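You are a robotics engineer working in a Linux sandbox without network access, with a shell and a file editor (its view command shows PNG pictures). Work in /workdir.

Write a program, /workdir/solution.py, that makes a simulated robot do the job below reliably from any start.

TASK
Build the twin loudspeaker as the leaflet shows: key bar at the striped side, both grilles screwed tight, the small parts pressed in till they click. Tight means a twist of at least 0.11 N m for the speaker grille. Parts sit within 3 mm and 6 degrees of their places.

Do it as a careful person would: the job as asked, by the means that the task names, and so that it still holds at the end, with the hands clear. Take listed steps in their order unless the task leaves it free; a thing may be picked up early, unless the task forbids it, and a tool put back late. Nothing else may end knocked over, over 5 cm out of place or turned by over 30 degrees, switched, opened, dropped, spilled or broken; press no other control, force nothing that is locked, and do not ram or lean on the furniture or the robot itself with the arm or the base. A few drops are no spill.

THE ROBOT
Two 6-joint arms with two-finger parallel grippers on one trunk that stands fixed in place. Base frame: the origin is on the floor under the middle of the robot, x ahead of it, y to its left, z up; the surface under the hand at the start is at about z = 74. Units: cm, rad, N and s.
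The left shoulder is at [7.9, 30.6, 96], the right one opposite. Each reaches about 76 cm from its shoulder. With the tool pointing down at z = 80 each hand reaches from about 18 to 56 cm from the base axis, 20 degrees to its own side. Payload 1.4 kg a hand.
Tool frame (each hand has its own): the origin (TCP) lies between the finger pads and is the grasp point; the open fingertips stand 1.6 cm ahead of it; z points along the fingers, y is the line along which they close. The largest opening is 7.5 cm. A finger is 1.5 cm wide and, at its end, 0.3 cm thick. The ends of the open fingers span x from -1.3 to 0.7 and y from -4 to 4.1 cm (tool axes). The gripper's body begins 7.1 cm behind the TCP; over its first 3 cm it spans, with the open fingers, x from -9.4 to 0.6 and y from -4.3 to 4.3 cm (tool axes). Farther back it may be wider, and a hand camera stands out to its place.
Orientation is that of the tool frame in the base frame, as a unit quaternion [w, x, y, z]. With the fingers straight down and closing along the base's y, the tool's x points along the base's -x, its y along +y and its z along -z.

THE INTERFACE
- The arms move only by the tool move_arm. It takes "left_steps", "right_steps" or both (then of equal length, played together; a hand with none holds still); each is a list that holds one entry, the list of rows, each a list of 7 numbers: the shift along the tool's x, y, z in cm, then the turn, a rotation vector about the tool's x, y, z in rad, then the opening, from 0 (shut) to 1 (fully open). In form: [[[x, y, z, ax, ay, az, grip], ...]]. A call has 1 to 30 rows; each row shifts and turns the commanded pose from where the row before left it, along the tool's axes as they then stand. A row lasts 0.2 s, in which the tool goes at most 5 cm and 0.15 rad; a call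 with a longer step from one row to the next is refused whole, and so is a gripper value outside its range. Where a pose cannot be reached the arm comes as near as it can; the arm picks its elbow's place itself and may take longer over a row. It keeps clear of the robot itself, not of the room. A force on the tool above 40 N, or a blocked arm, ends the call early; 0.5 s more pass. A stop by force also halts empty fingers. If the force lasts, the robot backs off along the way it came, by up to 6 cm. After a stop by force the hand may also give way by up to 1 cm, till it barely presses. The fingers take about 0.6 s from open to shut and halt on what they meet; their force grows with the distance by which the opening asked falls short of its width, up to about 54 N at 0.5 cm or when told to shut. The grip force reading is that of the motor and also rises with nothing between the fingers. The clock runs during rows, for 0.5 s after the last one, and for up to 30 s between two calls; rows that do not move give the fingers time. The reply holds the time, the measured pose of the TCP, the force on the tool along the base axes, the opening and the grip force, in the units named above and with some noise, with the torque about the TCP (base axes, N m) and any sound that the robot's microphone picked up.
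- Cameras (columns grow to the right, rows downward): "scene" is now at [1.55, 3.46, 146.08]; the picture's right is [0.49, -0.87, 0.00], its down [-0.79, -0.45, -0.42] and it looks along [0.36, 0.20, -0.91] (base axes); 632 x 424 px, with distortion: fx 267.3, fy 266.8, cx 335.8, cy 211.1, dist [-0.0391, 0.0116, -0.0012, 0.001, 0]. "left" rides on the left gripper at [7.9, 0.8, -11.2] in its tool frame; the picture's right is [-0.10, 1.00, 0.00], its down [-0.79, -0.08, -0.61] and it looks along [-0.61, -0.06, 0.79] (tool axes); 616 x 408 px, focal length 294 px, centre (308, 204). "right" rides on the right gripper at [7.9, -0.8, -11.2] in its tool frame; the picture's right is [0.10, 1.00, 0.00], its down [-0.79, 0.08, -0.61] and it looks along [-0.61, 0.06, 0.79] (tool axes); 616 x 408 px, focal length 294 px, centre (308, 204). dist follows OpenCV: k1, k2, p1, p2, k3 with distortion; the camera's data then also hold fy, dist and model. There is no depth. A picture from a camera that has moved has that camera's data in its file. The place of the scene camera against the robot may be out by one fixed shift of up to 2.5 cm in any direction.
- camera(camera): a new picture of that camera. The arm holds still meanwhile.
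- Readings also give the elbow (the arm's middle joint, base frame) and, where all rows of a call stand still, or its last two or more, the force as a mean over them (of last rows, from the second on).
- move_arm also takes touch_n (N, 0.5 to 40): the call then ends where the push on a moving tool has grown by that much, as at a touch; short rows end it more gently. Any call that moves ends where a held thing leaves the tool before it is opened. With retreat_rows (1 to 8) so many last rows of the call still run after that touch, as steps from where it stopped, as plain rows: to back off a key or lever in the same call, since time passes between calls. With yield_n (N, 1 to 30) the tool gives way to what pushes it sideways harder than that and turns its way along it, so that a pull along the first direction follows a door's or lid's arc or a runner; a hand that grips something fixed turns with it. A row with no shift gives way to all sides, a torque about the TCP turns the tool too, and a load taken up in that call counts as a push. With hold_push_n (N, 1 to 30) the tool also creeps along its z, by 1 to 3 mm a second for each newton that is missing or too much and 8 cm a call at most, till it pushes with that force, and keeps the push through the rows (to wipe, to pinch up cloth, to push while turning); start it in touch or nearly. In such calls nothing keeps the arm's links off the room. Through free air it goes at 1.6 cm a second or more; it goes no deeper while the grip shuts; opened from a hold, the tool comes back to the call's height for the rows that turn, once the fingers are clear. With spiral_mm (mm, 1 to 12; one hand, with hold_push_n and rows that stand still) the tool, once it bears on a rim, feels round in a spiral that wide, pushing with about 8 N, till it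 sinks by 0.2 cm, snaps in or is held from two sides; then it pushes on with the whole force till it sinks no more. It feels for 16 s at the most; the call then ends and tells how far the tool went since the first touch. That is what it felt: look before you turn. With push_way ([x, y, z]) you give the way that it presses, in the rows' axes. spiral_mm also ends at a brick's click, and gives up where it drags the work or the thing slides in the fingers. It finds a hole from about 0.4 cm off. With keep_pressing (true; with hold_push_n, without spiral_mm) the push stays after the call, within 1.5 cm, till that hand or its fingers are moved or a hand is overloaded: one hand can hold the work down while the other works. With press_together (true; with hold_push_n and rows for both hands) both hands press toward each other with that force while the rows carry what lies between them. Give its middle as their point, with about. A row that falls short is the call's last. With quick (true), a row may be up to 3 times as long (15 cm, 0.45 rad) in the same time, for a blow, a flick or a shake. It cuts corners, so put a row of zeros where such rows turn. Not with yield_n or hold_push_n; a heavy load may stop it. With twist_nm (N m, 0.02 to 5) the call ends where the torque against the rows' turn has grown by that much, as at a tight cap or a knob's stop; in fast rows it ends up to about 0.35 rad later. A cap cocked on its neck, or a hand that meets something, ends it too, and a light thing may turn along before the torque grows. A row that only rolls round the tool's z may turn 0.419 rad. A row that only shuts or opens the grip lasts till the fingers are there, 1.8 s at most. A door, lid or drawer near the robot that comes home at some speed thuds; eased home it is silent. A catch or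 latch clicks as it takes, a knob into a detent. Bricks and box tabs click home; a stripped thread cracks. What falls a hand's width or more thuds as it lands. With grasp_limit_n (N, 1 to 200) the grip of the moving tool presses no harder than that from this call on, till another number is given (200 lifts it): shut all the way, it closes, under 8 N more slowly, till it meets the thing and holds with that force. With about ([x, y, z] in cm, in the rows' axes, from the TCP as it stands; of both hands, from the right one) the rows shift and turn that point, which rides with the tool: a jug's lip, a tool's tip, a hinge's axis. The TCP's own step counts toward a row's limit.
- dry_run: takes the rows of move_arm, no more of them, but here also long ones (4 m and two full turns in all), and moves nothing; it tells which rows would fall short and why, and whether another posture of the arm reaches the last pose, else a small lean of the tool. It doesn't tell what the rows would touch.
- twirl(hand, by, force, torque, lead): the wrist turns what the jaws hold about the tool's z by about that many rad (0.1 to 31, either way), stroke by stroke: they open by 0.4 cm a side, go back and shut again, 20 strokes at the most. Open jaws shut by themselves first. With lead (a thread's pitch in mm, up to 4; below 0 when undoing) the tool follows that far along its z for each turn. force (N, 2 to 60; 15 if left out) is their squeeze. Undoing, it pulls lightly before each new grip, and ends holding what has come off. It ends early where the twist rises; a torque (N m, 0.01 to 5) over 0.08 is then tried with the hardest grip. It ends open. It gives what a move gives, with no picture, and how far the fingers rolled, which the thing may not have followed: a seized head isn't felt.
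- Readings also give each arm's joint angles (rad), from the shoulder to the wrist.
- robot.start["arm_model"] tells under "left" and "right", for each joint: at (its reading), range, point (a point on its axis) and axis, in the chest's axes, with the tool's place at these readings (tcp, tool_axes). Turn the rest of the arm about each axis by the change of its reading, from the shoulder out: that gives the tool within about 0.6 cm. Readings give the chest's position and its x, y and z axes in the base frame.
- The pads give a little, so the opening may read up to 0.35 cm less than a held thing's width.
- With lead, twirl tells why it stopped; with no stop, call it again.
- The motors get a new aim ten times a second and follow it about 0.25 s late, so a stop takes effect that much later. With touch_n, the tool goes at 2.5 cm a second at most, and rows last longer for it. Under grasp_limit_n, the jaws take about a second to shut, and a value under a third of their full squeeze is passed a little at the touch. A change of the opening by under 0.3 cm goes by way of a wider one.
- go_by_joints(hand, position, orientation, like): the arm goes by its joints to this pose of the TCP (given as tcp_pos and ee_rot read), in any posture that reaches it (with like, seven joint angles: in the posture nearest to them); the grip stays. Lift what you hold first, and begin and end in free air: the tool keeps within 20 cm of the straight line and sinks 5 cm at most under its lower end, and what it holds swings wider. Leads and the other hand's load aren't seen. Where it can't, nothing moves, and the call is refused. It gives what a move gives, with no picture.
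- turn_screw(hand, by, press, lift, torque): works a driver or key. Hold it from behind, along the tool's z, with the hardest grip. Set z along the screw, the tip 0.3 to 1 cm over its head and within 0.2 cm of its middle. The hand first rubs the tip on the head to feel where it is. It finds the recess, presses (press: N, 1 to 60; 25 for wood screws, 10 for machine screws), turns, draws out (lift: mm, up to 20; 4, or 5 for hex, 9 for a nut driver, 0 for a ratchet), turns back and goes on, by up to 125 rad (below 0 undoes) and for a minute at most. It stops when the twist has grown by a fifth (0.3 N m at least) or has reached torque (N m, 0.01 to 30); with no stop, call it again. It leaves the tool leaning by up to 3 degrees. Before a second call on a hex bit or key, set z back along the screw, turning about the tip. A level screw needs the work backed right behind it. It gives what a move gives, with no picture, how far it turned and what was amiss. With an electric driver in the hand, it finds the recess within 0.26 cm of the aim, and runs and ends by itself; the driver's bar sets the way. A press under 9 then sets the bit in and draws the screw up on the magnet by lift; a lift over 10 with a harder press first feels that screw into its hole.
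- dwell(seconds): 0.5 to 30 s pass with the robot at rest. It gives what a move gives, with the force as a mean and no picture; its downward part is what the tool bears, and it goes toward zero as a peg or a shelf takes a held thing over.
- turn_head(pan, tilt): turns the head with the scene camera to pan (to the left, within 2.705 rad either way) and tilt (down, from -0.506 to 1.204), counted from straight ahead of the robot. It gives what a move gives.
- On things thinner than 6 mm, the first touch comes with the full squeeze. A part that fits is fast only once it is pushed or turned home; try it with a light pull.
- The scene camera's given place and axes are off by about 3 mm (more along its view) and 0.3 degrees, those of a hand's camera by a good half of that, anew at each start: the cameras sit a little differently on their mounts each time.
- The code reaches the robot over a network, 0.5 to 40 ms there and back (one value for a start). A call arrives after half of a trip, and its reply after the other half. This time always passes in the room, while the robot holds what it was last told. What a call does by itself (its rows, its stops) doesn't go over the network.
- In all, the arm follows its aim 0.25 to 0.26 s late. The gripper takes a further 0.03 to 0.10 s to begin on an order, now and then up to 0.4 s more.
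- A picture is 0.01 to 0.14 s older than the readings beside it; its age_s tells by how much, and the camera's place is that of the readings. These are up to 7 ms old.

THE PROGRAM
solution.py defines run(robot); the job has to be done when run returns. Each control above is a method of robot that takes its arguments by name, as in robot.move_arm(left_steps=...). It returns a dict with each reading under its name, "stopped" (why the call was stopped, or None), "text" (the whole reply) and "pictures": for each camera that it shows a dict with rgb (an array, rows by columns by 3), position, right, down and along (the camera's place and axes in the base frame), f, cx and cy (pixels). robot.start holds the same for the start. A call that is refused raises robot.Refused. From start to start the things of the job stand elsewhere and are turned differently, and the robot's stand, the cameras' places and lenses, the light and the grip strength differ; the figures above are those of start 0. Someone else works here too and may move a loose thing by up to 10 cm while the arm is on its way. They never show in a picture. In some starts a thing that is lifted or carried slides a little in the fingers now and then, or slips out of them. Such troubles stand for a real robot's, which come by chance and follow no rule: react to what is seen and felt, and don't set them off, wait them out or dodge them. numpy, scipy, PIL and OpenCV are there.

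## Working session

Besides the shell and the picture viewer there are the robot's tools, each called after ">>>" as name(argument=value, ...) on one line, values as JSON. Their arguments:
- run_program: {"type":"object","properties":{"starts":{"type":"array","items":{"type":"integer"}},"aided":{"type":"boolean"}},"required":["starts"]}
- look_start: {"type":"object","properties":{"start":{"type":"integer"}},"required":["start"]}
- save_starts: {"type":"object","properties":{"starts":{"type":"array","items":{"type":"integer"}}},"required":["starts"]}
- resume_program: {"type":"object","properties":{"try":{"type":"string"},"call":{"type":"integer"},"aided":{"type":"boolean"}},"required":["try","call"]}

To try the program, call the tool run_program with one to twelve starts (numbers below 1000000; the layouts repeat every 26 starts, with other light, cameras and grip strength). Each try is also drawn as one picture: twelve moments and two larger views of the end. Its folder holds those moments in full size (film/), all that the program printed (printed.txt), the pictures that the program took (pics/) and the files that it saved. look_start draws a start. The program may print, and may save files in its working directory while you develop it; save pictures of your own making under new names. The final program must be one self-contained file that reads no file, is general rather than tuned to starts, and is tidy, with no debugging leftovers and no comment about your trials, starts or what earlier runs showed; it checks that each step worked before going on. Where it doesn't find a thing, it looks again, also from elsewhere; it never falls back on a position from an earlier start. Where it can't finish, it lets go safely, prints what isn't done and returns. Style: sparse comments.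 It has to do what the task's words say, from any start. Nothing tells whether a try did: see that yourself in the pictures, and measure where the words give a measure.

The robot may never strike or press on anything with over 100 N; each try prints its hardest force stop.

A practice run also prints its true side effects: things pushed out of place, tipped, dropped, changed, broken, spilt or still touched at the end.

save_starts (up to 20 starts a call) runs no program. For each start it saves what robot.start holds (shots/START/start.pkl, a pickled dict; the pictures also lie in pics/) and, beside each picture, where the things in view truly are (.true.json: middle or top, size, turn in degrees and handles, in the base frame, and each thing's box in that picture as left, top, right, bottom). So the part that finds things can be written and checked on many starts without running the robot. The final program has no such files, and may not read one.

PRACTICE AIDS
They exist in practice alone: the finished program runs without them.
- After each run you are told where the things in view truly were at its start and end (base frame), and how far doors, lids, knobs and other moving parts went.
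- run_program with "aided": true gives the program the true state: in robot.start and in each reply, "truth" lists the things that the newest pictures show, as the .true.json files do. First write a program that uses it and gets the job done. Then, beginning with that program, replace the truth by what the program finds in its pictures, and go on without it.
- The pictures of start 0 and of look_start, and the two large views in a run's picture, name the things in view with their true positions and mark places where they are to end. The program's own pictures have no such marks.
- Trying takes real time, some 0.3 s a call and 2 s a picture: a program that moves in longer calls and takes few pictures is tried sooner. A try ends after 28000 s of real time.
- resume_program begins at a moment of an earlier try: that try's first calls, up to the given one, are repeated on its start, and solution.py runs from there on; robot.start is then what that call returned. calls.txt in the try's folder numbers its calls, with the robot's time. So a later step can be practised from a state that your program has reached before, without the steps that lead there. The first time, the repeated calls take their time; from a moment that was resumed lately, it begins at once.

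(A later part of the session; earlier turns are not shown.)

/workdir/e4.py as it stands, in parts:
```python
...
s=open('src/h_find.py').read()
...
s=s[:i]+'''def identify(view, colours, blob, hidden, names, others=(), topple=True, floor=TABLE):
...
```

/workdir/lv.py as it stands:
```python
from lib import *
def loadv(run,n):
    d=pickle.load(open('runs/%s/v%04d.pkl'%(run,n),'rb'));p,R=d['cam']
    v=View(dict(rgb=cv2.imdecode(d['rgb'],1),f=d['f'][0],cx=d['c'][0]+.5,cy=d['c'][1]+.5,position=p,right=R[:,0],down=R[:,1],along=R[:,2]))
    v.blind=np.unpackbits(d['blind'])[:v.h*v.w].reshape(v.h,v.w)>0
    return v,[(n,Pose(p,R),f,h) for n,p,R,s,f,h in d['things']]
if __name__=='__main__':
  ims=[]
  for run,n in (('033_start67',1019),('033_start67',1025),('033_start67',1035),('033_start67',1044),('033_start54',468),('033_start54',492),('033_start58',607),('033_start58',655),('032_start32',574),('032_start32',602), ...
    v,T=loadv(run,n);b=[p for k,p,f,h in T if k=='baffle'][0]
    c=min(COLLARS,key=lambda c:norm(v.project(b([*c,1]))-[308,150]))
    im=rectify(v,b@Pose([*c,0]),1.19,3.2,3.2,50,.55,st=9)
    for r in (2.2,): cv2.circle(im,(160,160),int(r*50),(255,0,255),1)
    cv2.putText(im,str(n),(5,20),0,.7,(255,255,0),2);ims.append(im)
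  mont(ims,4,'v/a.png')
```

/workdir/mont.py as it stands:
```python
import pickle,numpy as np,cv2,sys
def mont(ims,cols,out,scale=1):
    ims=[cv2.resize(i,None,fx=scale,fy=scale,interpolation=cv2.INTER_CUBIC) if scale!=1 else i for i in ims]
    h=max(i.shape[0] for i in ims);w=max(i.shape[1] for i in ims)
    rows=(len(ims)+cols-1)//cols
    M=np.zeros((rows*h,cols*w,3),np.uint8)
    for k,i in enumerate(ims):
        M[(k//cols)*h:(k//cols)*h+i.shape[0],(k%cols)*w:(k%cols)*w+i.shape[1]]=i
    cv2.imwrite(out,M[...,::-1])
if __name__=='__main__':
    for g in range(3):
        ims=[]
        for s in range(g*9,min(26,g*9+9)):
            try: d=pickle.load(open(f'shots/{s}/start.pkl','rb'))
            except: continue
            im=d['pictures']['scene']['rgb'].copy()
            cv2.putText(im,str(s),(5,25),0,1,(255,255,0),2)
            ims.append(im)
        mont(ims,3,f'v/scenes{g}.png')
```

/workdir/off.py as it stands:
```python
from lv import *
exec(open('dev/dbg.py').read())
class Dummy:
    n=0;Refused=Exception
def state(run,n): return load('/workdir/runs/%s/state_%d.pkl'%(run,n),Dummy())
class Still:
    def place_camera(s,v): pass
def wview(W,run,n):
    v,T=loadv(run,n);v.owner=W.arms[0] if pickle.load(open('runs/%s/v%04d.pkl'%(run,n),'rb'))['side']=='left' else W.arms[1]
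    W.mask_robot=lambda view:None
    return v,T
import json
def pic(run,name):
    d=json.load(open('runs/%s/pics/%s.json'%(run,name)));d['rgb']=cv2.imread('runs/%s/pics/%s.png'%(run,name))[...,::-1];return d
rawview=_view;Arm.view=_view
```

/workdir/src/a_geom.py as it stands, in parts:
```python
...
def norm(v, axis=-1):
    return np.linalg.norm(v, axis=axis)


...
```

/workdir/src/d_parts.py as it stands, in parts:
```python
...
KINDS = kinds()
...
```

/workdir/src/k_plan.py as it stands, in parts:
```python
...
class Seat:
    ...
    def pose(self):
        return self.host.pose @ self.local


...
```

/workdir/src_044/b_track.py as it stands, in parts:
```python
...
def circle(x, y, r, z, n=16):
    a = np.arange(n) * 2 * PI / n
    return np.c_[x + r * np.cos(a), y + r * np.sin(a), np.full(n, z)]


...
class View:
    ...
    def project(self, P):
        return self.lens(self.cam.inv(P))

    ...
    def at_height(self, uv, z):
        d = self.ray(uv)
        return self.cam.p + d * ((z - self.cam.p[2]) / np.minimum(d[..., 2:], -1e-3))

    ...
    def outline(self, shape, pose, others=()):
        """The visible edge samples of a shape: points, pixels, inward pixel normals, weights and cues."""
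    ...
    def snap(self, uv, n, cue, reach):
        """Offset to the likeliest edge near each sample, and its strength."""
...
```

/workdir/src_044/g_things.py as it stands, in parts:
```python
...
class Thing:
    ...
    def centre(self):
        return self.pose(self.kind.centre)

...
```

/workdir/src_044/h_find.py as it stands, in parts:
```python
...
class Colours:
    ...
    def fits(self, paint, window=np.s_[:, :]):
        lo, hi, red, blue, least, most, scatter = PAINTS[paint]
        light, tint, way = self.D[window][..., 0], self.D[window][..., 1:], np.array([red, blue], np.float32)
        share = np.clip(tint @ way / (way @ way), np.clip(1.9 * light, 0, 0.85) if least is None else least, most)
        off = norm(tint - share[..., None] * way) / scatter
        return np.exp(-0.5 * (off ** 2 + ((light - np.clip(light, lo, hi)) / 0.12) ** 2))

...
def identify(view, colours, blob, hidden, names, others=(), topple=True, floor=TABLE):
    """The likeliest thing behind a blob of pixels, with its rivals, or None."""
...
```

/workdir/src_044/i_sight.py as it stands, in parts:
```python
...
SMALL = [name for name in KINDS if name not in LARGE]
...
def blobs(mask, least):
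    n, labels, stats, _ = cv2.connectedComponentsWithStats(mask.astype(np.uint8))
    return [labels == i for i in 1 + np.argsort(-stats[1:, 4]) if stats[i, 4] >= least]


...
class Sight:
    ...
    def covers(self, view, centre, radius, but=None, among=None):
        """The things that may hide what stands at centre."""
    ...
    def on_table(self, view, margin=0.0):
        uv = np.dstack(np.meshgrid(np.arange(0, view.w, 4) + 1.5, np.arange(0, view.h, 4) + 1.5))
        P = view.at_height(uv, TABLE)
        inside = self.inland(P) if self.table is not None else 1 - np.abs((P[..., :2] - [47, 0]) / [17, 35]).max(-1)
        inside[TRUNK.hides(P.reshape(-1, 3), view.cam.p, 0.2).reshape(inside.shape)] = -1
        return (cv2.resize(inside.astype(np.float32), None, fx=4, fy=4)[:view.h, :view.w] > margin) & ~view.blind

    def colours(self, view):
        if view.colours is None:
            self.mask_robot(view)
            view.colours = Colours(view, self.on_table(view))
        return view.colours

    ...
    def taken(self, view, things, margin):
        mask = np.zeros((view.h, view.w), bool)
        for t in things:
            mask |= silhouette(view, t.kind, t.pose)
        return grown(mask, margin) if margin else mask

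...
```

View /workdir/v/b.png

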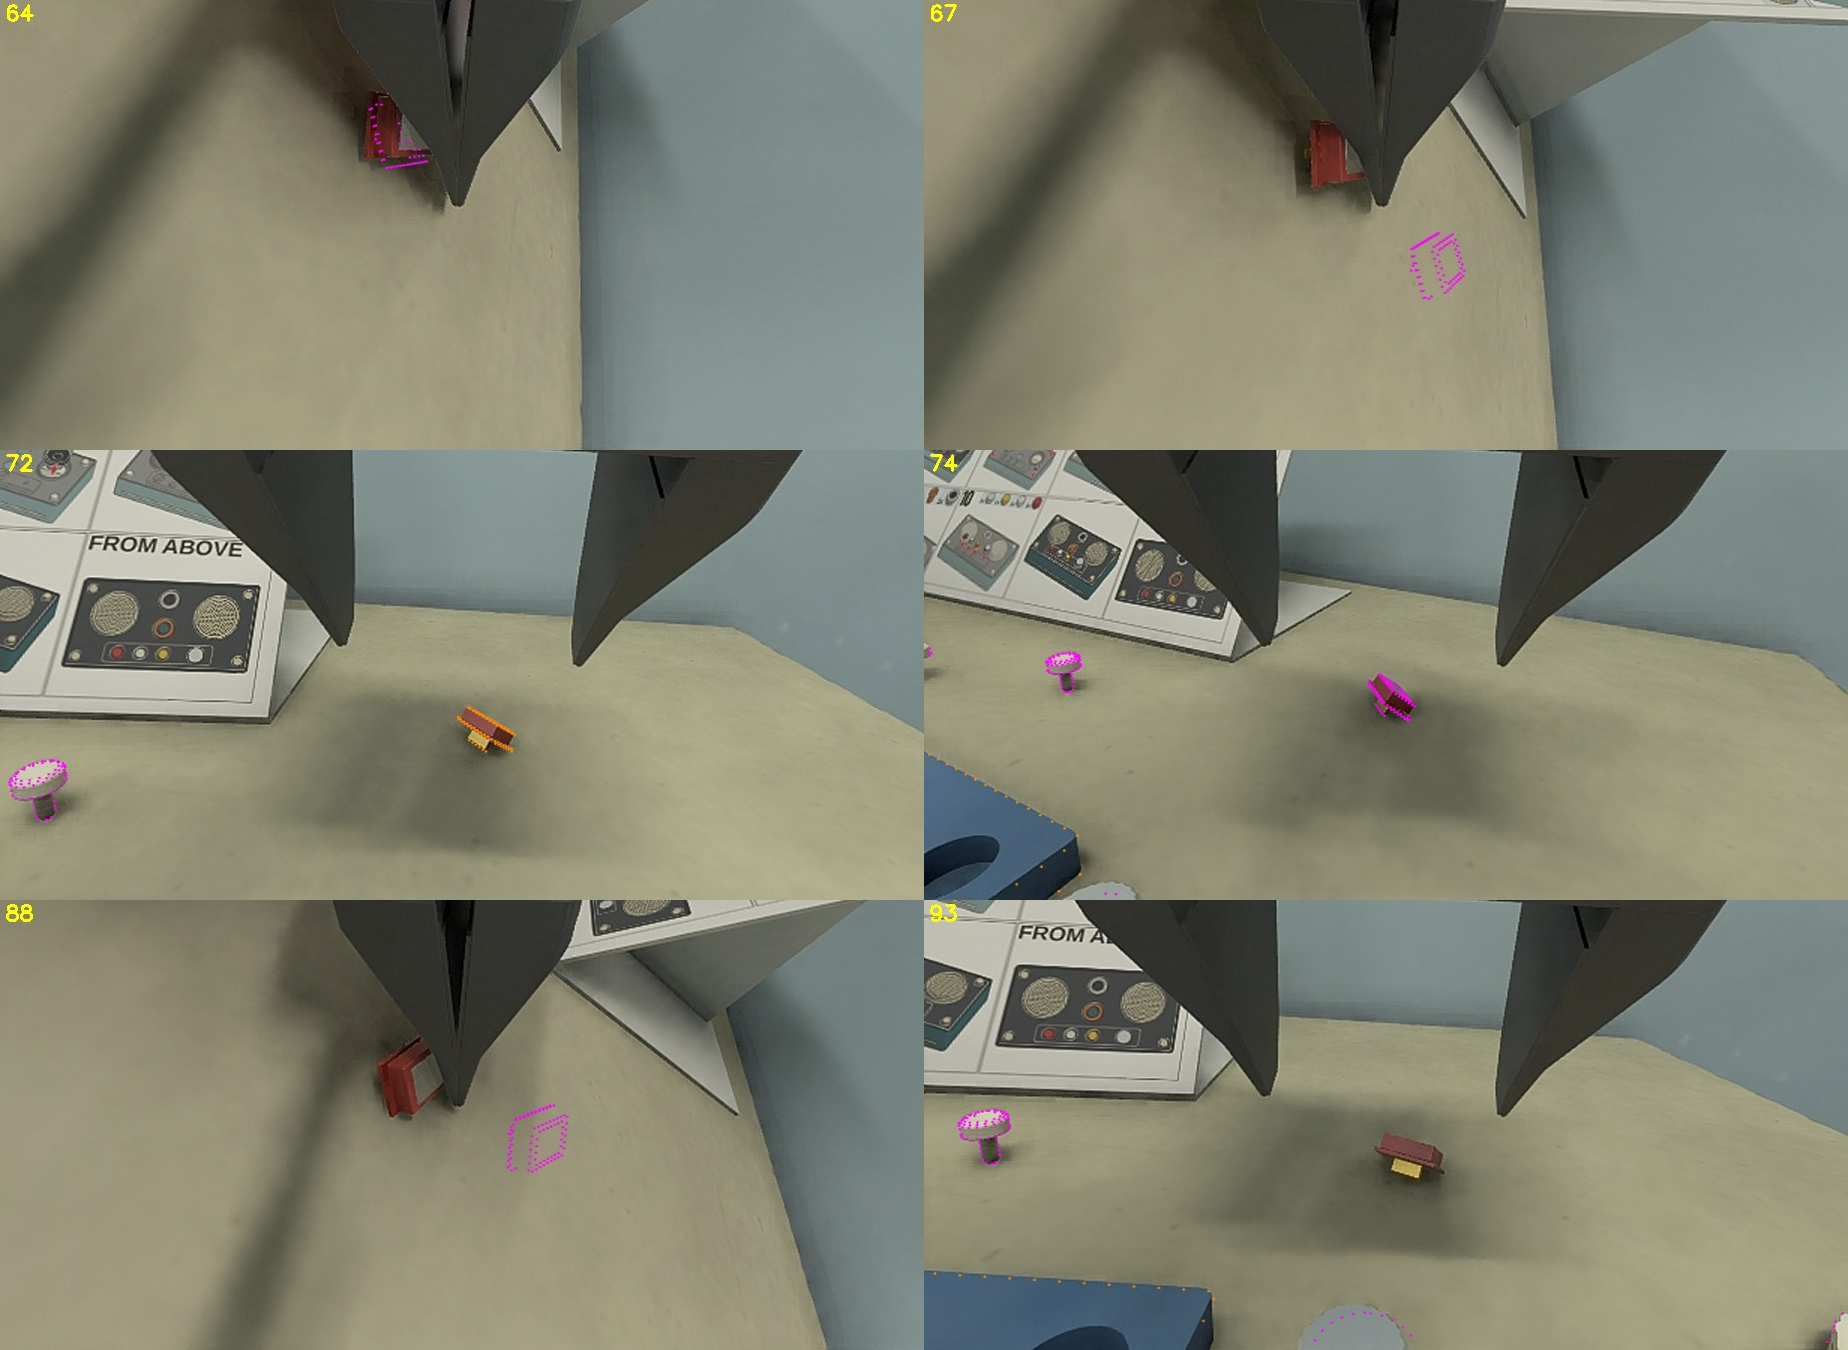

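View /workdir/v/a.png

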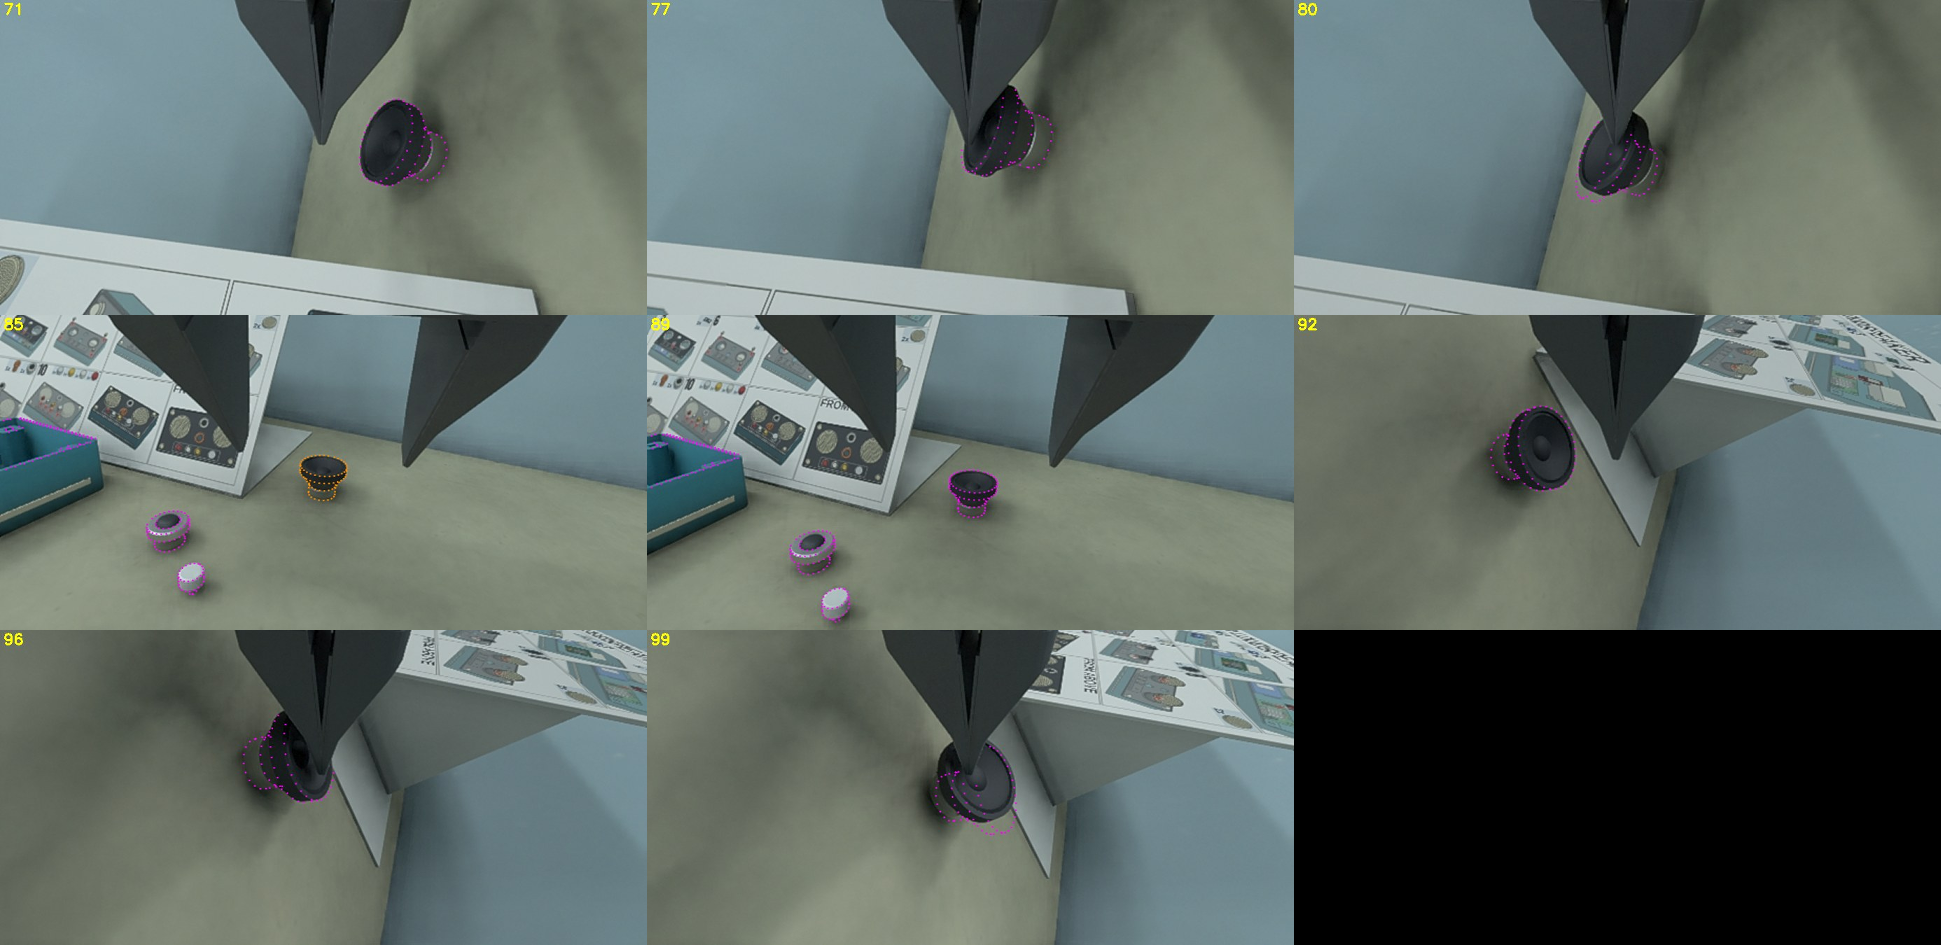

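```bash
cd /workdir; ls runs/045_start12/state* runs/045_start22/state*; cat > r3.py <<'E'
from off import *
import sys
run=sys.argv[1];W=state(run,int(sys.argv[2]))
for n in map(int,sys.argv[4:]):
    v,T=wview(W,run,n);spot=np.array(eval(sys.argv[3]))
    known=[t for t in W.things if norm(t.centre[:2]-spot)>4]
    col=W.colours(v);hidden=~W.on_table(v,1.9)|W.taken(v,known,2);odd=(col.fore>.5)&~hidden
    print('view',n,v.cam.p,'dist %.0f'%norm(v.cam.p-[*spot,74.6]))
    for b in blobs(odd,3):
        vv,u=np.nonzero(b);s=v.at_height([u.mean(),vv.mean()],75)
        if norm(s[:2]-spot)<4:
            print(' blob',len(u),s,np.percentile(col.D[b],[20,50,80],axis=0).round(2).tolist(),{p:round(float(col.fits(p,(vv,u)).mean()),2) for p in ('red','gold','steel','orange','yellow')})
            g=identify(v,col,b,hidden,SMALL,W.covers(v,s,3,among=known))
            if g: print('  ',g.name,g.centre,'tilt %.0f m%.2f share %.2f seen %.2f'%(np.degrees(g.pose.tilt),g.match,g.share,g.seen),[(r.name,round(np.degrees(r.pose.tilt)),round(r.share,2)) for r in g.rivals])
E
python r3.py 045_start12 95 "(65.9,-35.2)" 93; python r3.py 045_start12 95 "(71.4,-34.8)" 72 74; ls runs/045_start22/o01[12]*
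```

```text
runs/045_start12/state_57.pkl
runs/045_start12/state_95.pkl
runs/045_start22/state_223.pkl
runs/045_start22/state_69.pkl
view 93 [ 49.82 -33.78  83.91] dist 19
 blob 1032 [ 65.59 -35.13  75.  ] [[-0.79, 0.15, -0.4], [-0.34, 0.4, 0.05], [-0.2, 0.57, 0.2]] {'red': 0.24, 'gold': 0.21, 'steel': 0.02, 'orange': 0.06, 'yellow': 0.06}
   radio [ 65.94 -35.21  74.95] tilt 36 m0.40 share 0.28 seen 1.00 [('rivet', 79, np.float32(-0.25)), ('white', 87, np.float32(-0.04))]
view 72 [ 52.08 -33.39  86.48] dist 23
 blob 716 [ 70.96 -34.61  75.  ] [[-0.94, 0.15, -0.24], [-0.33, 0.49, 0.03], [-0.19, 0.68, 0.19]] {'red': 0.31, 'gold': 0.17, 'steel': 0.01, 'orange': 0.05, 'yellow': 0.08}
   radio [ 71.36 -34.7   74.91] tilt 36 m0.59 share 0.27 seen 1.00 [('white', 89, np.float32(-0.22)), ('white', 69, np.float32(-0.27))]
view 74 [ 51.88 -42.16  86.17] dist 24
 blob 587 [ 71.01 -34.93  75.  ] [[-1.34, 0.13, -0.07], [-0.61, 0.59, 0.04], [-0.36, 0.89, 0.15]] {'red': 0.36, 'gold': 0.09, 'steel': 0.04, 'orange': 0.07, 'yellow': 0.04}
   radio [ 71.51 -34.75  74.84] tilt 37 m0.53 share 0.33 seen 1.00 [('rivet', 0, np.float32(-0.15)), ('rivet', 69, np.float32(-0.19)), ('rivet', 92, np.float32(-0.2)), ('white', 90, np.float32(-0.06)), ('white', 60, np.float32(-0.17)), ('red', 90, np.float32(0.35))]
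runs/045_start22/o0112.jpg
runs/045_start22/o0115.jpg
runs/045_start22/o0118.jpg
runs/045_start22/o0123.jpg
runs/045_start22/o0125.jpg
runs/045_start22/o0129.jpg
```

```bash
cd /workdir; cat src/b_track.py
```

```text
# ---------------------------------------------------------------- shapes and edge tracking

ANY, LIGHT, DARK, TEAL, RED, BLUE, GREEN, YELLOW, GREY, ORANGE = range(10)
CUES = unit([(0, 0, 0), (1, 1, 1), (-1, -1, -1), (-1, 0.35, 0.65), (1, -0.6, -0.4), (-0.7, -0.3, 1),
             (-0.8, 1, -0.2), (0.6, 0.4, -1), (1, -0.5, -0.5), (0.7, -0.1, -0.7)])


def circle(x, y, r, z, n=16):
    a = np.arange(n) * 2 * PI / n
    return np.c_[x + r * np.cos(a), y + r * np.sin(a), np.full(n, z)]


class Shape:
    """Solids that hide things and sampled edges, in a part's own frame.

    Seen from above, an edge has the part's material on its left. Its cues tell how that side differs
    from the other: one for when both faces at the edge show, one for when it is an outline."""

    def __init__(self, gap=0.25):
        self.gap = gap
        self.boxes, self.drums, self.cones, self.lumps = [], [], [], []
        self.E = np.zeros((0, 11))
        self.pen(1).paint(None)

    def paint(self, colour):
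        self.colour = colour
        return self

    def lump(self, P):
        if self.colour:
            self.lumps.append((np.array(P, float), self.colour))
        return self

    def pen(self, weight, crease=ANY, outline=None, under=False, rounded=0.0):
        self.ink = [weight, crease, crease if outline is None else outline, -1 if under else 1, rounded]
        return self

    def add(self, P, T):
        self.E = np.r_[self.E, np.c_[P, T, np.tile(self.ink, (len(P), 1))]]
        return self

    def line(self, a, b, trim=0.06):
        a, b = np.array(a, float), np.array(b, float)
        d, t = norm(b - a) - 2 * trim, unit(b - a)
        n = max(1, int(round(d / self.gap)))
        return self.add(a + t * (trim + (np.arange(n)[:, None] + 0.5) * d / n), np.tile(t, (n, 1)))

    def rect(self, x, y, hx, hy, z, trim=0.06, hole=False):
        xy = [(x - hx, y - hy), (x + hx, y - hy), (x + hx, y + hy), (x - hx, y + hy)][::-1 if hole else 1]
        for a, b in zip(xy, xy[1:] + xy[:1]):
            self.line([*a, z], [*b, z], trim)
        return self

    def ring(self, x, y, r, z, hole=False):
        n = max(12, int(round(2 * PI * r / self.gap)))
        a = (np.arange(n) + 0.5) * 2 * PI / n
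        return self.add(np.c_[x + r * np.cos(a), y + r * np.sin(a), np.full(n, z)],
                        np.c_[-np.sin(a), np.cos(a), np.zeros(n)] * (-1 if hole else 1))

    def flank(self, x, y, r0, z0, r1, z1):
        self.cones.append((x, y, r0, z0, r1, z1, self.ink))
        return self

    def box(self, x, y, hx, hy, z0, z1, holes=()):
        self.boxes.append((np.array([x - hx, y - hy, z0]), np.array([x + hx, y + hy, z1]), holes))
        return self.lump([(x + a, y + b, z) for a in (-hx, hx) for b in (-hy, hy) for z in (z0, z1)])

    def drum(self, x, y, r, z0, z1, bore=0.0):
        self.drums.append((x, y, r, z0, z1, bore))
        return self.lump(np.r_[circle(x, y, r, z0), circle(x, y, r, z1)])

    def turned(self, r, z0, z1, side, top=LIGHT, rounded=0.0):
        """A cylinder about the z axis with its edges."""
        self.drum(0, 0, r - 0.1 * rounded, z0, z1 - 0.3 * rounded)
        self.pen(1, top, top if side == ANY else side, rounded=rounded).ring(0, 0, r, z1)
        weight = 0.5 if side == ANY else 1
        return self.pen(weight, ANY, side, True).ring(0, 0, r, z0).pen(weight, side).flank(0, 0, r, z0, r, z1 - rounded)

    def block(self, hx, hy, z0, z1, side, rounded=0.0):
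        cut, trim = 0.3 * rounded, rounded + 0.06
        self.box(0, 0, hx - cut, hy - cut, z0 + cut, z1 - cut)
        self.pen(1, LIGHT, LIGHT if side == ANY else side, rounded=rounded).rect(0, 0, hx, hy, z1, trim)
        return self.pen(0.5 if side == ANY else 1, ANY, side, True, rounded).rect(0, 0, hx, hy, z0, trim)

    def distance(self, P):
        """How far each point is from the nearest solid; below zero inside it."""
        out = np.full(len(P), np.inf)
        for lo, hi, _ in self.boxes:
            d = np.maximum(lo - P, P - hi)
            out = np.minimum(out, norm(np.maximum(d, 0)) + np.minimum(d.max(1), 0))
        for x, y, r, z0, z1, bore in self.drums:
            s = np.hypot(P[:, 0] - x, P[:, 1] - y)
            a, b = np.maximum(s - r, bore - s if bore else -r), np.maximum(z0 - P[:, 2], P[:, 2] - z1)
            out = np.minimum(out, np.hypot(np.maximum(a, 0), np.maximum(b, 0)) + np.minimum(np.maximum(a, b), 0))
        return out

    def edges(self, eye):
        """Points, tangents, weights and cues of all samples, with the outlines of round bodies seen from eye."""
        rows = [self.E]
        for x, y, r0, z0, r1, z1, ink in self.cones:
            d = np.hypot(eye[0] - x, eye[1] - y)
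            c = (r0 * (z1 - z0) + (r1 - r0) * (eye[2] - z0)) / max(d * (z1 - z0), 1e-6)
            if abs(c) < 0.95:
                n = max(2, int(round(np.hypot(z1 - z0, r1 - r0) / self.gap)))
                u = ((np.arange(n) + 0.5) / n)[:, None]
                for s in (1, -1):
                    a = np.arctan2(eye[1] - y, eye[0] - x) + s * np.arccos(c)
                    lo = np.array([x + r0 * np.cos(a), y + r0 * np.sin(a), z0])
                    hi = np.array([x + r1 * np.cos(a), y + r1 * np.sin(a), z1])
                    rows.append(np.c_[lo + u * (hi - lo), np.tile([*(s * unit(hi - lo)), *ink], (n, 1))])
        E = np.concatenate(rows)
        P, T = E[:, :3], E[:, 3:6]
        above = np.where((eye[2] > P[:, 2]) | (T[:, 2] != 0), 1, -1)
        out = np.cross(T, UP)
        crease = ((out * (eye - P)).sum(1) > 0.3) & (above == E[:, 9])
        corner, graze = out + E[:, 9:10] * UP, unit(np.cross(T, eye - P))
        bulge = np.where(crease[:, None], corner * 0.707, graze * np.sign((graze * corner).sum(1))[:, None])
        return (P + E[:, 10:] * (bulge - corner), T * above[:, None], E[:, 6] * np.where(crease & (E[:, 10] > 0.06), 0.3, 1),
                np.where(crease, E[:, 7], E[:, 8]).astype(int))

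    def hides(self, P, eye, grow=-0.012):
        """Which of the points P lie behind a solid, seen from eye."""
        D = eye - P
        D = np.where(np.abs(D) < 1e-9, 1e-9, D)
        out = np.zeros(len(P), bool)

        def inside(t, x, y, r):
            return np.hypot(P[:, 0] + t * D[:, 0] - x, P[:, 1] + t * D[:, 1] - y) < r

        for lo, hi, holes in self.boxes:
            a, b = (lo - grow - P) / D, (hi + grow - P) / D
            t0, t1 = np.maximum(np.minimum(a, b).max(1), 0), np.minimum(np.maximum(a, b).min(1), 1)
            hit = t0 < t1
            for x, y, r in holes:
                hit &= ~(inside(t0, x, y, r - grow) & inside(t1, x, y, r - grow))
            out |= hit
        dd = D[:, 0] ** 2 + D[:, 1] ** 2
        for x, y, r, z0, z1, bore in self.drums:
            ox, oy = P[:, 0] - x, P[:, 1] - y
            mid = -(ox * D[:, 0] + oy * D[:, 1]) / dd
            half = np.sqrt(np.maximum(mid ** 2 - (ox ** 2 + oy ** 2 - (r + grow) ** 2) / dd, 0))
            a, b = (z0 - grow - P[:, 2]) / D[:, 2], (z1 + grow - P[:, 2]) / D[:, 2]
            t0 = np.maximum(np.maximum(mid - half, np.minimum(a, b)), 0)
            t1 = np.minimum(np.minimum(mid + half, np.maximum(a, b)), 1)
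            hit = t0 < t1
            if bore:
                hit &= ~(inside(t0, x, y, bore - grow) & inside(t1, x, y, bore - grow))
            out |= hit
        return out


class View:
    """A picture, its lens, and the camera's pose as far as it is known."""

    def __init__(self, pic):
        self.rgb = np.ascontiguousarray(pic["rgb"])
        self.h, self.w = self.rgb.shape[:2]
        self.f = np.array([pic["f"], pic.get("fy", pic["f"])], float)
        self.c = np.array([pic["cx"], pic["cy"]], float) - 0.5
        self.dist = np.array(pic["dist"], float) if "dist" in pic else None
        U, _, V = np.linalg.svd(np.c_[pic["right"], pic["down"], pic["along"]])
        self.told = Pose(pic["position"], U @ V)
        self.cam = self.told
        self.blind = np.zeros((self.h, self.w), bool)
        self.soft = cv2.GaussianBlur(self.rgb.astype(np.float32), (0, 0), 0.6)
        self.tone = 110 * np.log(1 + self.soft / 40)
        self.slope = self.owner = self.errors = self.colours = None

    def lens(self, Q):
        x = Q[..., :2] / np.maximum(Q[..., 2:], 0.5)
        if self.dist is not None:
            k1, k2, p1, p2, k3 = self.dist
            r = np.minimum((x ** 2).sum(-1), 3.0)
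            a, b = x[..., 0], x[..., 1]
            g = 1 + r * (k1 + r * (k2 + r * k3))
            x = np.stack([a * g + 2 * p1 * a * b + p2 * (r + 2 * a * a),
                          b * g + p1 * (r + 2 * b * b) + 2 * p2 * a * b], -1)
        return x * self.f + self.c

    def project(self, P):
        return self.lens(self.cam.inv(P))

    def ray(self, uv):
        x = (np.asarray(uv, float) - self.c) / self.f
        one = np.ones(x.shape[:-1] + (1,))
        y = x
        for _ in range(0 if self.dist is None else 6):
            y = y + x - (self.lens(np.concatenate([y, one], -1)) - self.c) / self.f
        return np.concatenate([y, one], -1) @ self.cam.R.T

    def at_height(self, uv, z):
        d = self.ray(uv)
        return self.cam.p + d * ((z - self.cam.p[2]) / np.minimum(d[..., 2:], -1e-3))

    def clear(self, uv, border=3):
        u, v = uv[..., 0], uv[..., 1]
        ok = (u > border) & (u < self.w - 1 - border) & (v > border) & (v < self.h - 1 - border)
        return ok & ~self.blind[np.clip(np.rint(v), 0, self.h - 1).astype(int),
                                np.clip(np.rint(u), 0, self.w - 1).astype(int)]

    def sample(self, uv, img=None):
        uv = np.asarray(uv, np.float32)
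        flat_uv = uv.reshape(-1, 2)
        pad = np.zeros((-len(flat_uv) % 512, 2), np.float32)
        grid = np.r_[flat_uv, pad].reshape(-1, 512, 2)
        img = self.tone if img is None else img
        out = cv2.remap(img, grid, None, cv2.INTER_LINEAR, borderMode=cv2.BORDER_REPLICATE)
        return out.reshape(-1, *img.shape[2:])[:len(flat_uv)].reshape(*uv.shape[:-1], *img.shape[2:])

    def outline(self, shape, pose, others=()):
        """The visible edge samples of a shape: points, pixels, inward pixel normals, weights and cues."""
        eye = pose.inv(self.cam.p)
        P, T, W, C = shape.edges(eye)
        Q = self.cam.inv(pose(P))
        uv = self.lens(Q)
        k = np.flatnonzero(self.clear(uv) & (Q[:, 2] > 3))
        k = k[~shape.hides(P[k], eye)]
        for other, at, grow in others:
            k = k[~other.hides(at.inv(pose(P[k])), at.inv(self.cam.p), grow)]
        t = (self.project(pose(P[k] + 0.01 * T[k])) - uv[k]) * 100 * shape.gap
        return P[k], uv[k], unit(t)[:, ::-1] * [1, -1], W[k] * np.minimum(norm(t) / 3, 1), C[k]

    def snap(self, uv, n, cue, reach):
        """Offset to the likeliest edge near each sample, and its strength."""
        s = np.arange(-reach - 1, reach + 1.25, 0.5)
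        t = n[:, ::-1] * [1, -1]
        pts = uv[:, None, None] + s[None, :, None, None] * n[:, None, None] \
            + np.array([-1.0, 0, 1.0])[None, None, :, None] * t[:, None, None]
        prof = self.sample(pts, self.soft).mean(2)
        step = (prof[:, 2:] - prof[:, :-2]) / np.sqrt(3)
        gain = 110 / (40 + prof[:, 1:-1])

        def strength(step):
            return np.where(cue[:, None] == ANY, norm(step), (step * CUES[cue][:, None]).sum(2))

        g = strength(step * gain)
        ok = self.clear(pts[:, 1:-1, 1], 1)
        mid = g[:, 1:-1]
        peak = (mid >= g[:, :-2]) & (mid > g[:, 2:]) & (mid > 0) & ok[:, :-2] & ok[:, 2:]
        score = peak * mid / (np.abs(mid) + 8) * np.exp(-0.7 * (s[2:-2] / reach) ** 2)
        i, j = np.arange(len(uv)), score.argmax(1) + 1
        found, g = score.max(1) > 0, strength(step * gain[i, j][:, None])
        j = np.clip(j - 1 + np.argmax([g[i, j - 1], g[i, j], g[i, j + 1]], 0), 1, g.shape[1] - 2)
        a, b, c = g[i, j - 1], g[i, j], g[i, j + 1]
        return found * (s[j + 1] + np.clip(0.25 * (a - c) / np.minimum(a - 2 * b + c, -1e-6), -0.5, 0.5)), b * found

    def shift_scores(self, uv, n, w, cue, reach):
        """How well the samples lie on edges, for every picture shift up to reach."""
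        r = int(min(reach, 79))
        if self.slope is None:
            self.slope = [np.pad(cv2.Sobel(self.tone, cv2.CV_32F, i, 1 - i, scale=0.125 / 3 ** 0.5)
                                 * ~self.blind[..., None], ((80, 80), (80, 80), (0, 0))) for i in (1, 0)]
        px = np.rint(uv).astype(int) + 80
        lo, hi = px.min(0) - r, px.max(0) + r + 1
        gx, gy = (g[lo[1]:hi[1], lo[0]:hi[0]] for g in self.slope)
        way = np.rint(np.arctan2(n[:, 1], n[:, 0]) / (PI / 8)).astype(int) % np.where(cue == ANY, 8, 16)
        total = np.zeros((2 * r + 1, 2 * r + 1), np.float32)
        for c in set(cue):
            ax, ay = (gx, gy) if c == ANY else (g @ CUES[c].astype(np.float32) for g in (gx, gy))
            for k in set(way[cue == c]):
                co, si = float(np.cos(k * PI / 8)), float(np.sin(k * PI / 8))
                across, along = ax * co + ay * si, ay * co - ax * si
                g = (across ** 2 - along ** 2).sum(2) if c == ANY else across * np.abs(across) - along ** 2
                g = np.maximum(g, 0)
                g = cv2.GaussianBlur(g / (g + 6), (0, 0), 0.8)
                pick = (cue == c) & (way == k)
                for (u, v), wk in zip(px[pick] - lo, w[pick]):
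                    total += wk * g[v - r:v + r + 1, u - r:u + r + 1]
        return total / max(w.sum(), 1e-6)


class Fit:
    def __init__(self, pose, info, match, count):
        self.pose, self.info, self.match, self.count = pose, info, match, count

    def __repr__(self):
        return "match %.2f of %d" % (self.match, self.count)


def prior_info(sigma):
    return np.diag(1 / np.asarray(sigma, float) ** 2)


def track(view, shape, start, info, others=(), reaches=(5, 3, 2, 1.5, 1.5), mean=None):
    """Refine a shape's pose in a view; info is the prior's information about mean."""
    pose, mean = start, mean or start
    H, match, total = np.zeros((6, 6)), 0.0, 0.0
    for reach in reaches:
        P, uv, n, w, cue = view.outline(shape, pose, others)
        if len(P) < 6:
            return Fit(pose, np.zeros((6, 6)), 0.0, 0)
        d, g = view.snap(uv, n, cue, reach)
        goal = ((uv + d[:, None] * n) * n).sum(1)
        sure = g * g / (g * g + 25)
        X = pose(P)
        dn = np.stack([((view.project(X + e * 0.01) - uv) * n).sum(1) * 100 for e in np.eye(3)], 1)
        J = np.c_[dn, np.cross(X - pose.p, dn)]
        scale = min(1.0, 60 / w.sum()) / 0.5 ** 2
        for width in (reach, 0.7 * reach, 0.5 * reach):
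            r = goal - (view.project(pose(P)) * n).sum(1)
            k = scale * w * sure / (1 + (r / max(width, 0.6)) ** 2) ** 2
            H = J.T @ (J * k[:, None])
            pose = pose.nudged(np.linalg.solve(H + info, J.T @ (k * r) + info @ mean.minus(pose)))
        r = goal - (view.project(pose(P)) * n).sum(1)
        total = w.sum()
        match = (w * g * g / (g * g + 4) * np.exp(-(r / 0.9) ** 2)).sum() / total
    return Fit(pose, H, match, total)


def seek(view, shape, start, info, reach, others=(), nudges=np.zeros((1, 6)), reaches=(5, 4, 3, 2, 1.5, 1.5), tries=3):
    """Like track, after a coarse search over picture shifts for each of the nudged poses."""
    found = []
    for nudge in nudges:
        pose = start.nudged(nudge)
        P, uv, n, w, cue = view.outline(shape, pose, others)
        if len(P) < 6:
            continue
        k = slice(None, None, max(1, len(P) // 300))
        score = view.shift_scores(uv[k], n[k], w[k], cue[k], reach)
        peaks = np.argwhere(score == ndimage.maximum_filter(score, 5))
        for v, u in peaks[np.argsort(-score[tuple(peaks.T)])[:tries]]:
            found.append((score[v, u], pose, pose(P).mean(0), np.array([u, v]) - len(score) // 2))
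    best = Fit(start, np.zeros((6, 6)), 0.0, 0)
    for _, pose, mid, shift in sorted(found, key=lambda f: -f[0])[:tries]:
        at = view.project(mid)
        G = np.stack([(view.project(mid + e * 0.01) - at) * 100 for e in np.eye(3)], 1)
        J = np.c_[G, -G @ skew(mid - pose.p)]
        pose = pose.nudged(np.linalg.solve(J.T @ J + info, J.T @ shift))
        fit = track(view, shape, pose, info, others, reaches, start)
        if fit.match > best.match:
            best = fit
    return best
```

```bash
cd /workdir; cat > r4.py <<'E'
from off import *
from mont import mont
ims=[]
for run,st,spot,ns in (('045_start12',95,(65.9,-35.2),[93]),('045_start12',95,(71.4,-34.8),[72,74]),('045_start22',223,(65.7,-9.8),[123,125,129])):
  W=state(run,st);spot=np.array(spot)
  for n in ns:
    v,T=wview(W,run,n)
    known=[t for t in W.things if norm(t.centre[:2]-spot)>2.5]
    col=W.colours(v);hidden=~W.on_table(v,1.9)|W.taken(v,known,2);odd=(col.fore>.5)&~hidden
    c=v.project(np.r_[spot,74.7]).astype(int);h=40;k=7
    im=cv2.getRectSubPix((255*(v.rgb/255.)**.75).astype(np.uint8),(2*h+1,2*h+1),tuple(map(float,c)));im=cv2.resize(im,None,fx=k,fy=k,interpolation=cv2.INTER_CUBIC)
    for b in blobs(odd,30):
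        vv,u=np.nonzero(b);s=v.at_height([u.mean(),vv.mean()],75)
        if norm(s[:2]-spot)<2.5:
            for names in (SMALL,['radio']):
                g=identify(v,col,b,hidden,names,W.covers(v,s,3,among=known))
                if g: print(n,g.name,g.centre,'yaw %.0f tilt %.0f m%.2f share %.2f seen %.2f'%(np.degrees(g.pose.yaw),np.degrees(g.pose.tilt),g.match,g.share,g.seen))
            if g:
                P,uv,nn,w,cue=v.outline(KINDS['radio'].shape,g.pose);d,gg=v.snap(uv,nn,cue,1.5);m=gg*gg/(gg*gg+4)*np.exp(-(d/.9)**2)
                for p,mm in zip(uv,m): cv2.circle(im,tuple(np.rint((p-c+h+.5)*k).astype(int)),3,(0,255,0) if mm>.5 else (255,0,255),-1)
    ims.append(im[::-1,::-1].copy())
mont(ims,3,'v/a.png')
E
python r4.py
```

```text
93 radio [ 65.94 -35.21  74.95] yaw -25 tilt 36 m0.40 share 0.28 seen 1.00
93 radio [ 65.94 -35.21  74.95] yaw -25 tilt 36 m0.40 share 0.28 seen 1.00
72 radio [ 71.36 -34.7   74.91] yaw -47 tilt 36 m0.59 share 0.27 seen 1.00
72 radio [ 71.36 -34.7   74.91] yaw -47 tilt 36 m0.59 share 0.27 seen 1.00
74 radio [ 71.51 -34.75  74.84] yaw -46 tilt 37 m0.53 share 0.33 seen 1.00
74 radio [ 71.51 -34.75  74.84] yaw -46 tilt 37 m0.53 share 0.33 seen 1.00
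123 radio [ 65.49 -10.03  74.88] yaw -19 tilt 36 m0.51 share 0.21 seen 1.00
123 radio [ 65.49 -10.03  74.88] yaw -19 tilt 36 m0.51 share 0.21 seen 1.00
125 radio [ 65.39 -10.52  74.79] yaw -17 tilt 38 m0.60 share 0.32 seen 1.00
125 radio [ 65.39 -10.52  74.79] yaw -17 tilt 38 m0.60 share 0.32 seen 1.00
129 radio [ 65.39 -10.15  74.87] yaw -14 tilt 38 m0.33 share 0.31 seen 1.00
129 radio [ 65.39 -10.15  74.87] yaw -14 tilt 38 m0.33 share 0.31 seen 1.00
```

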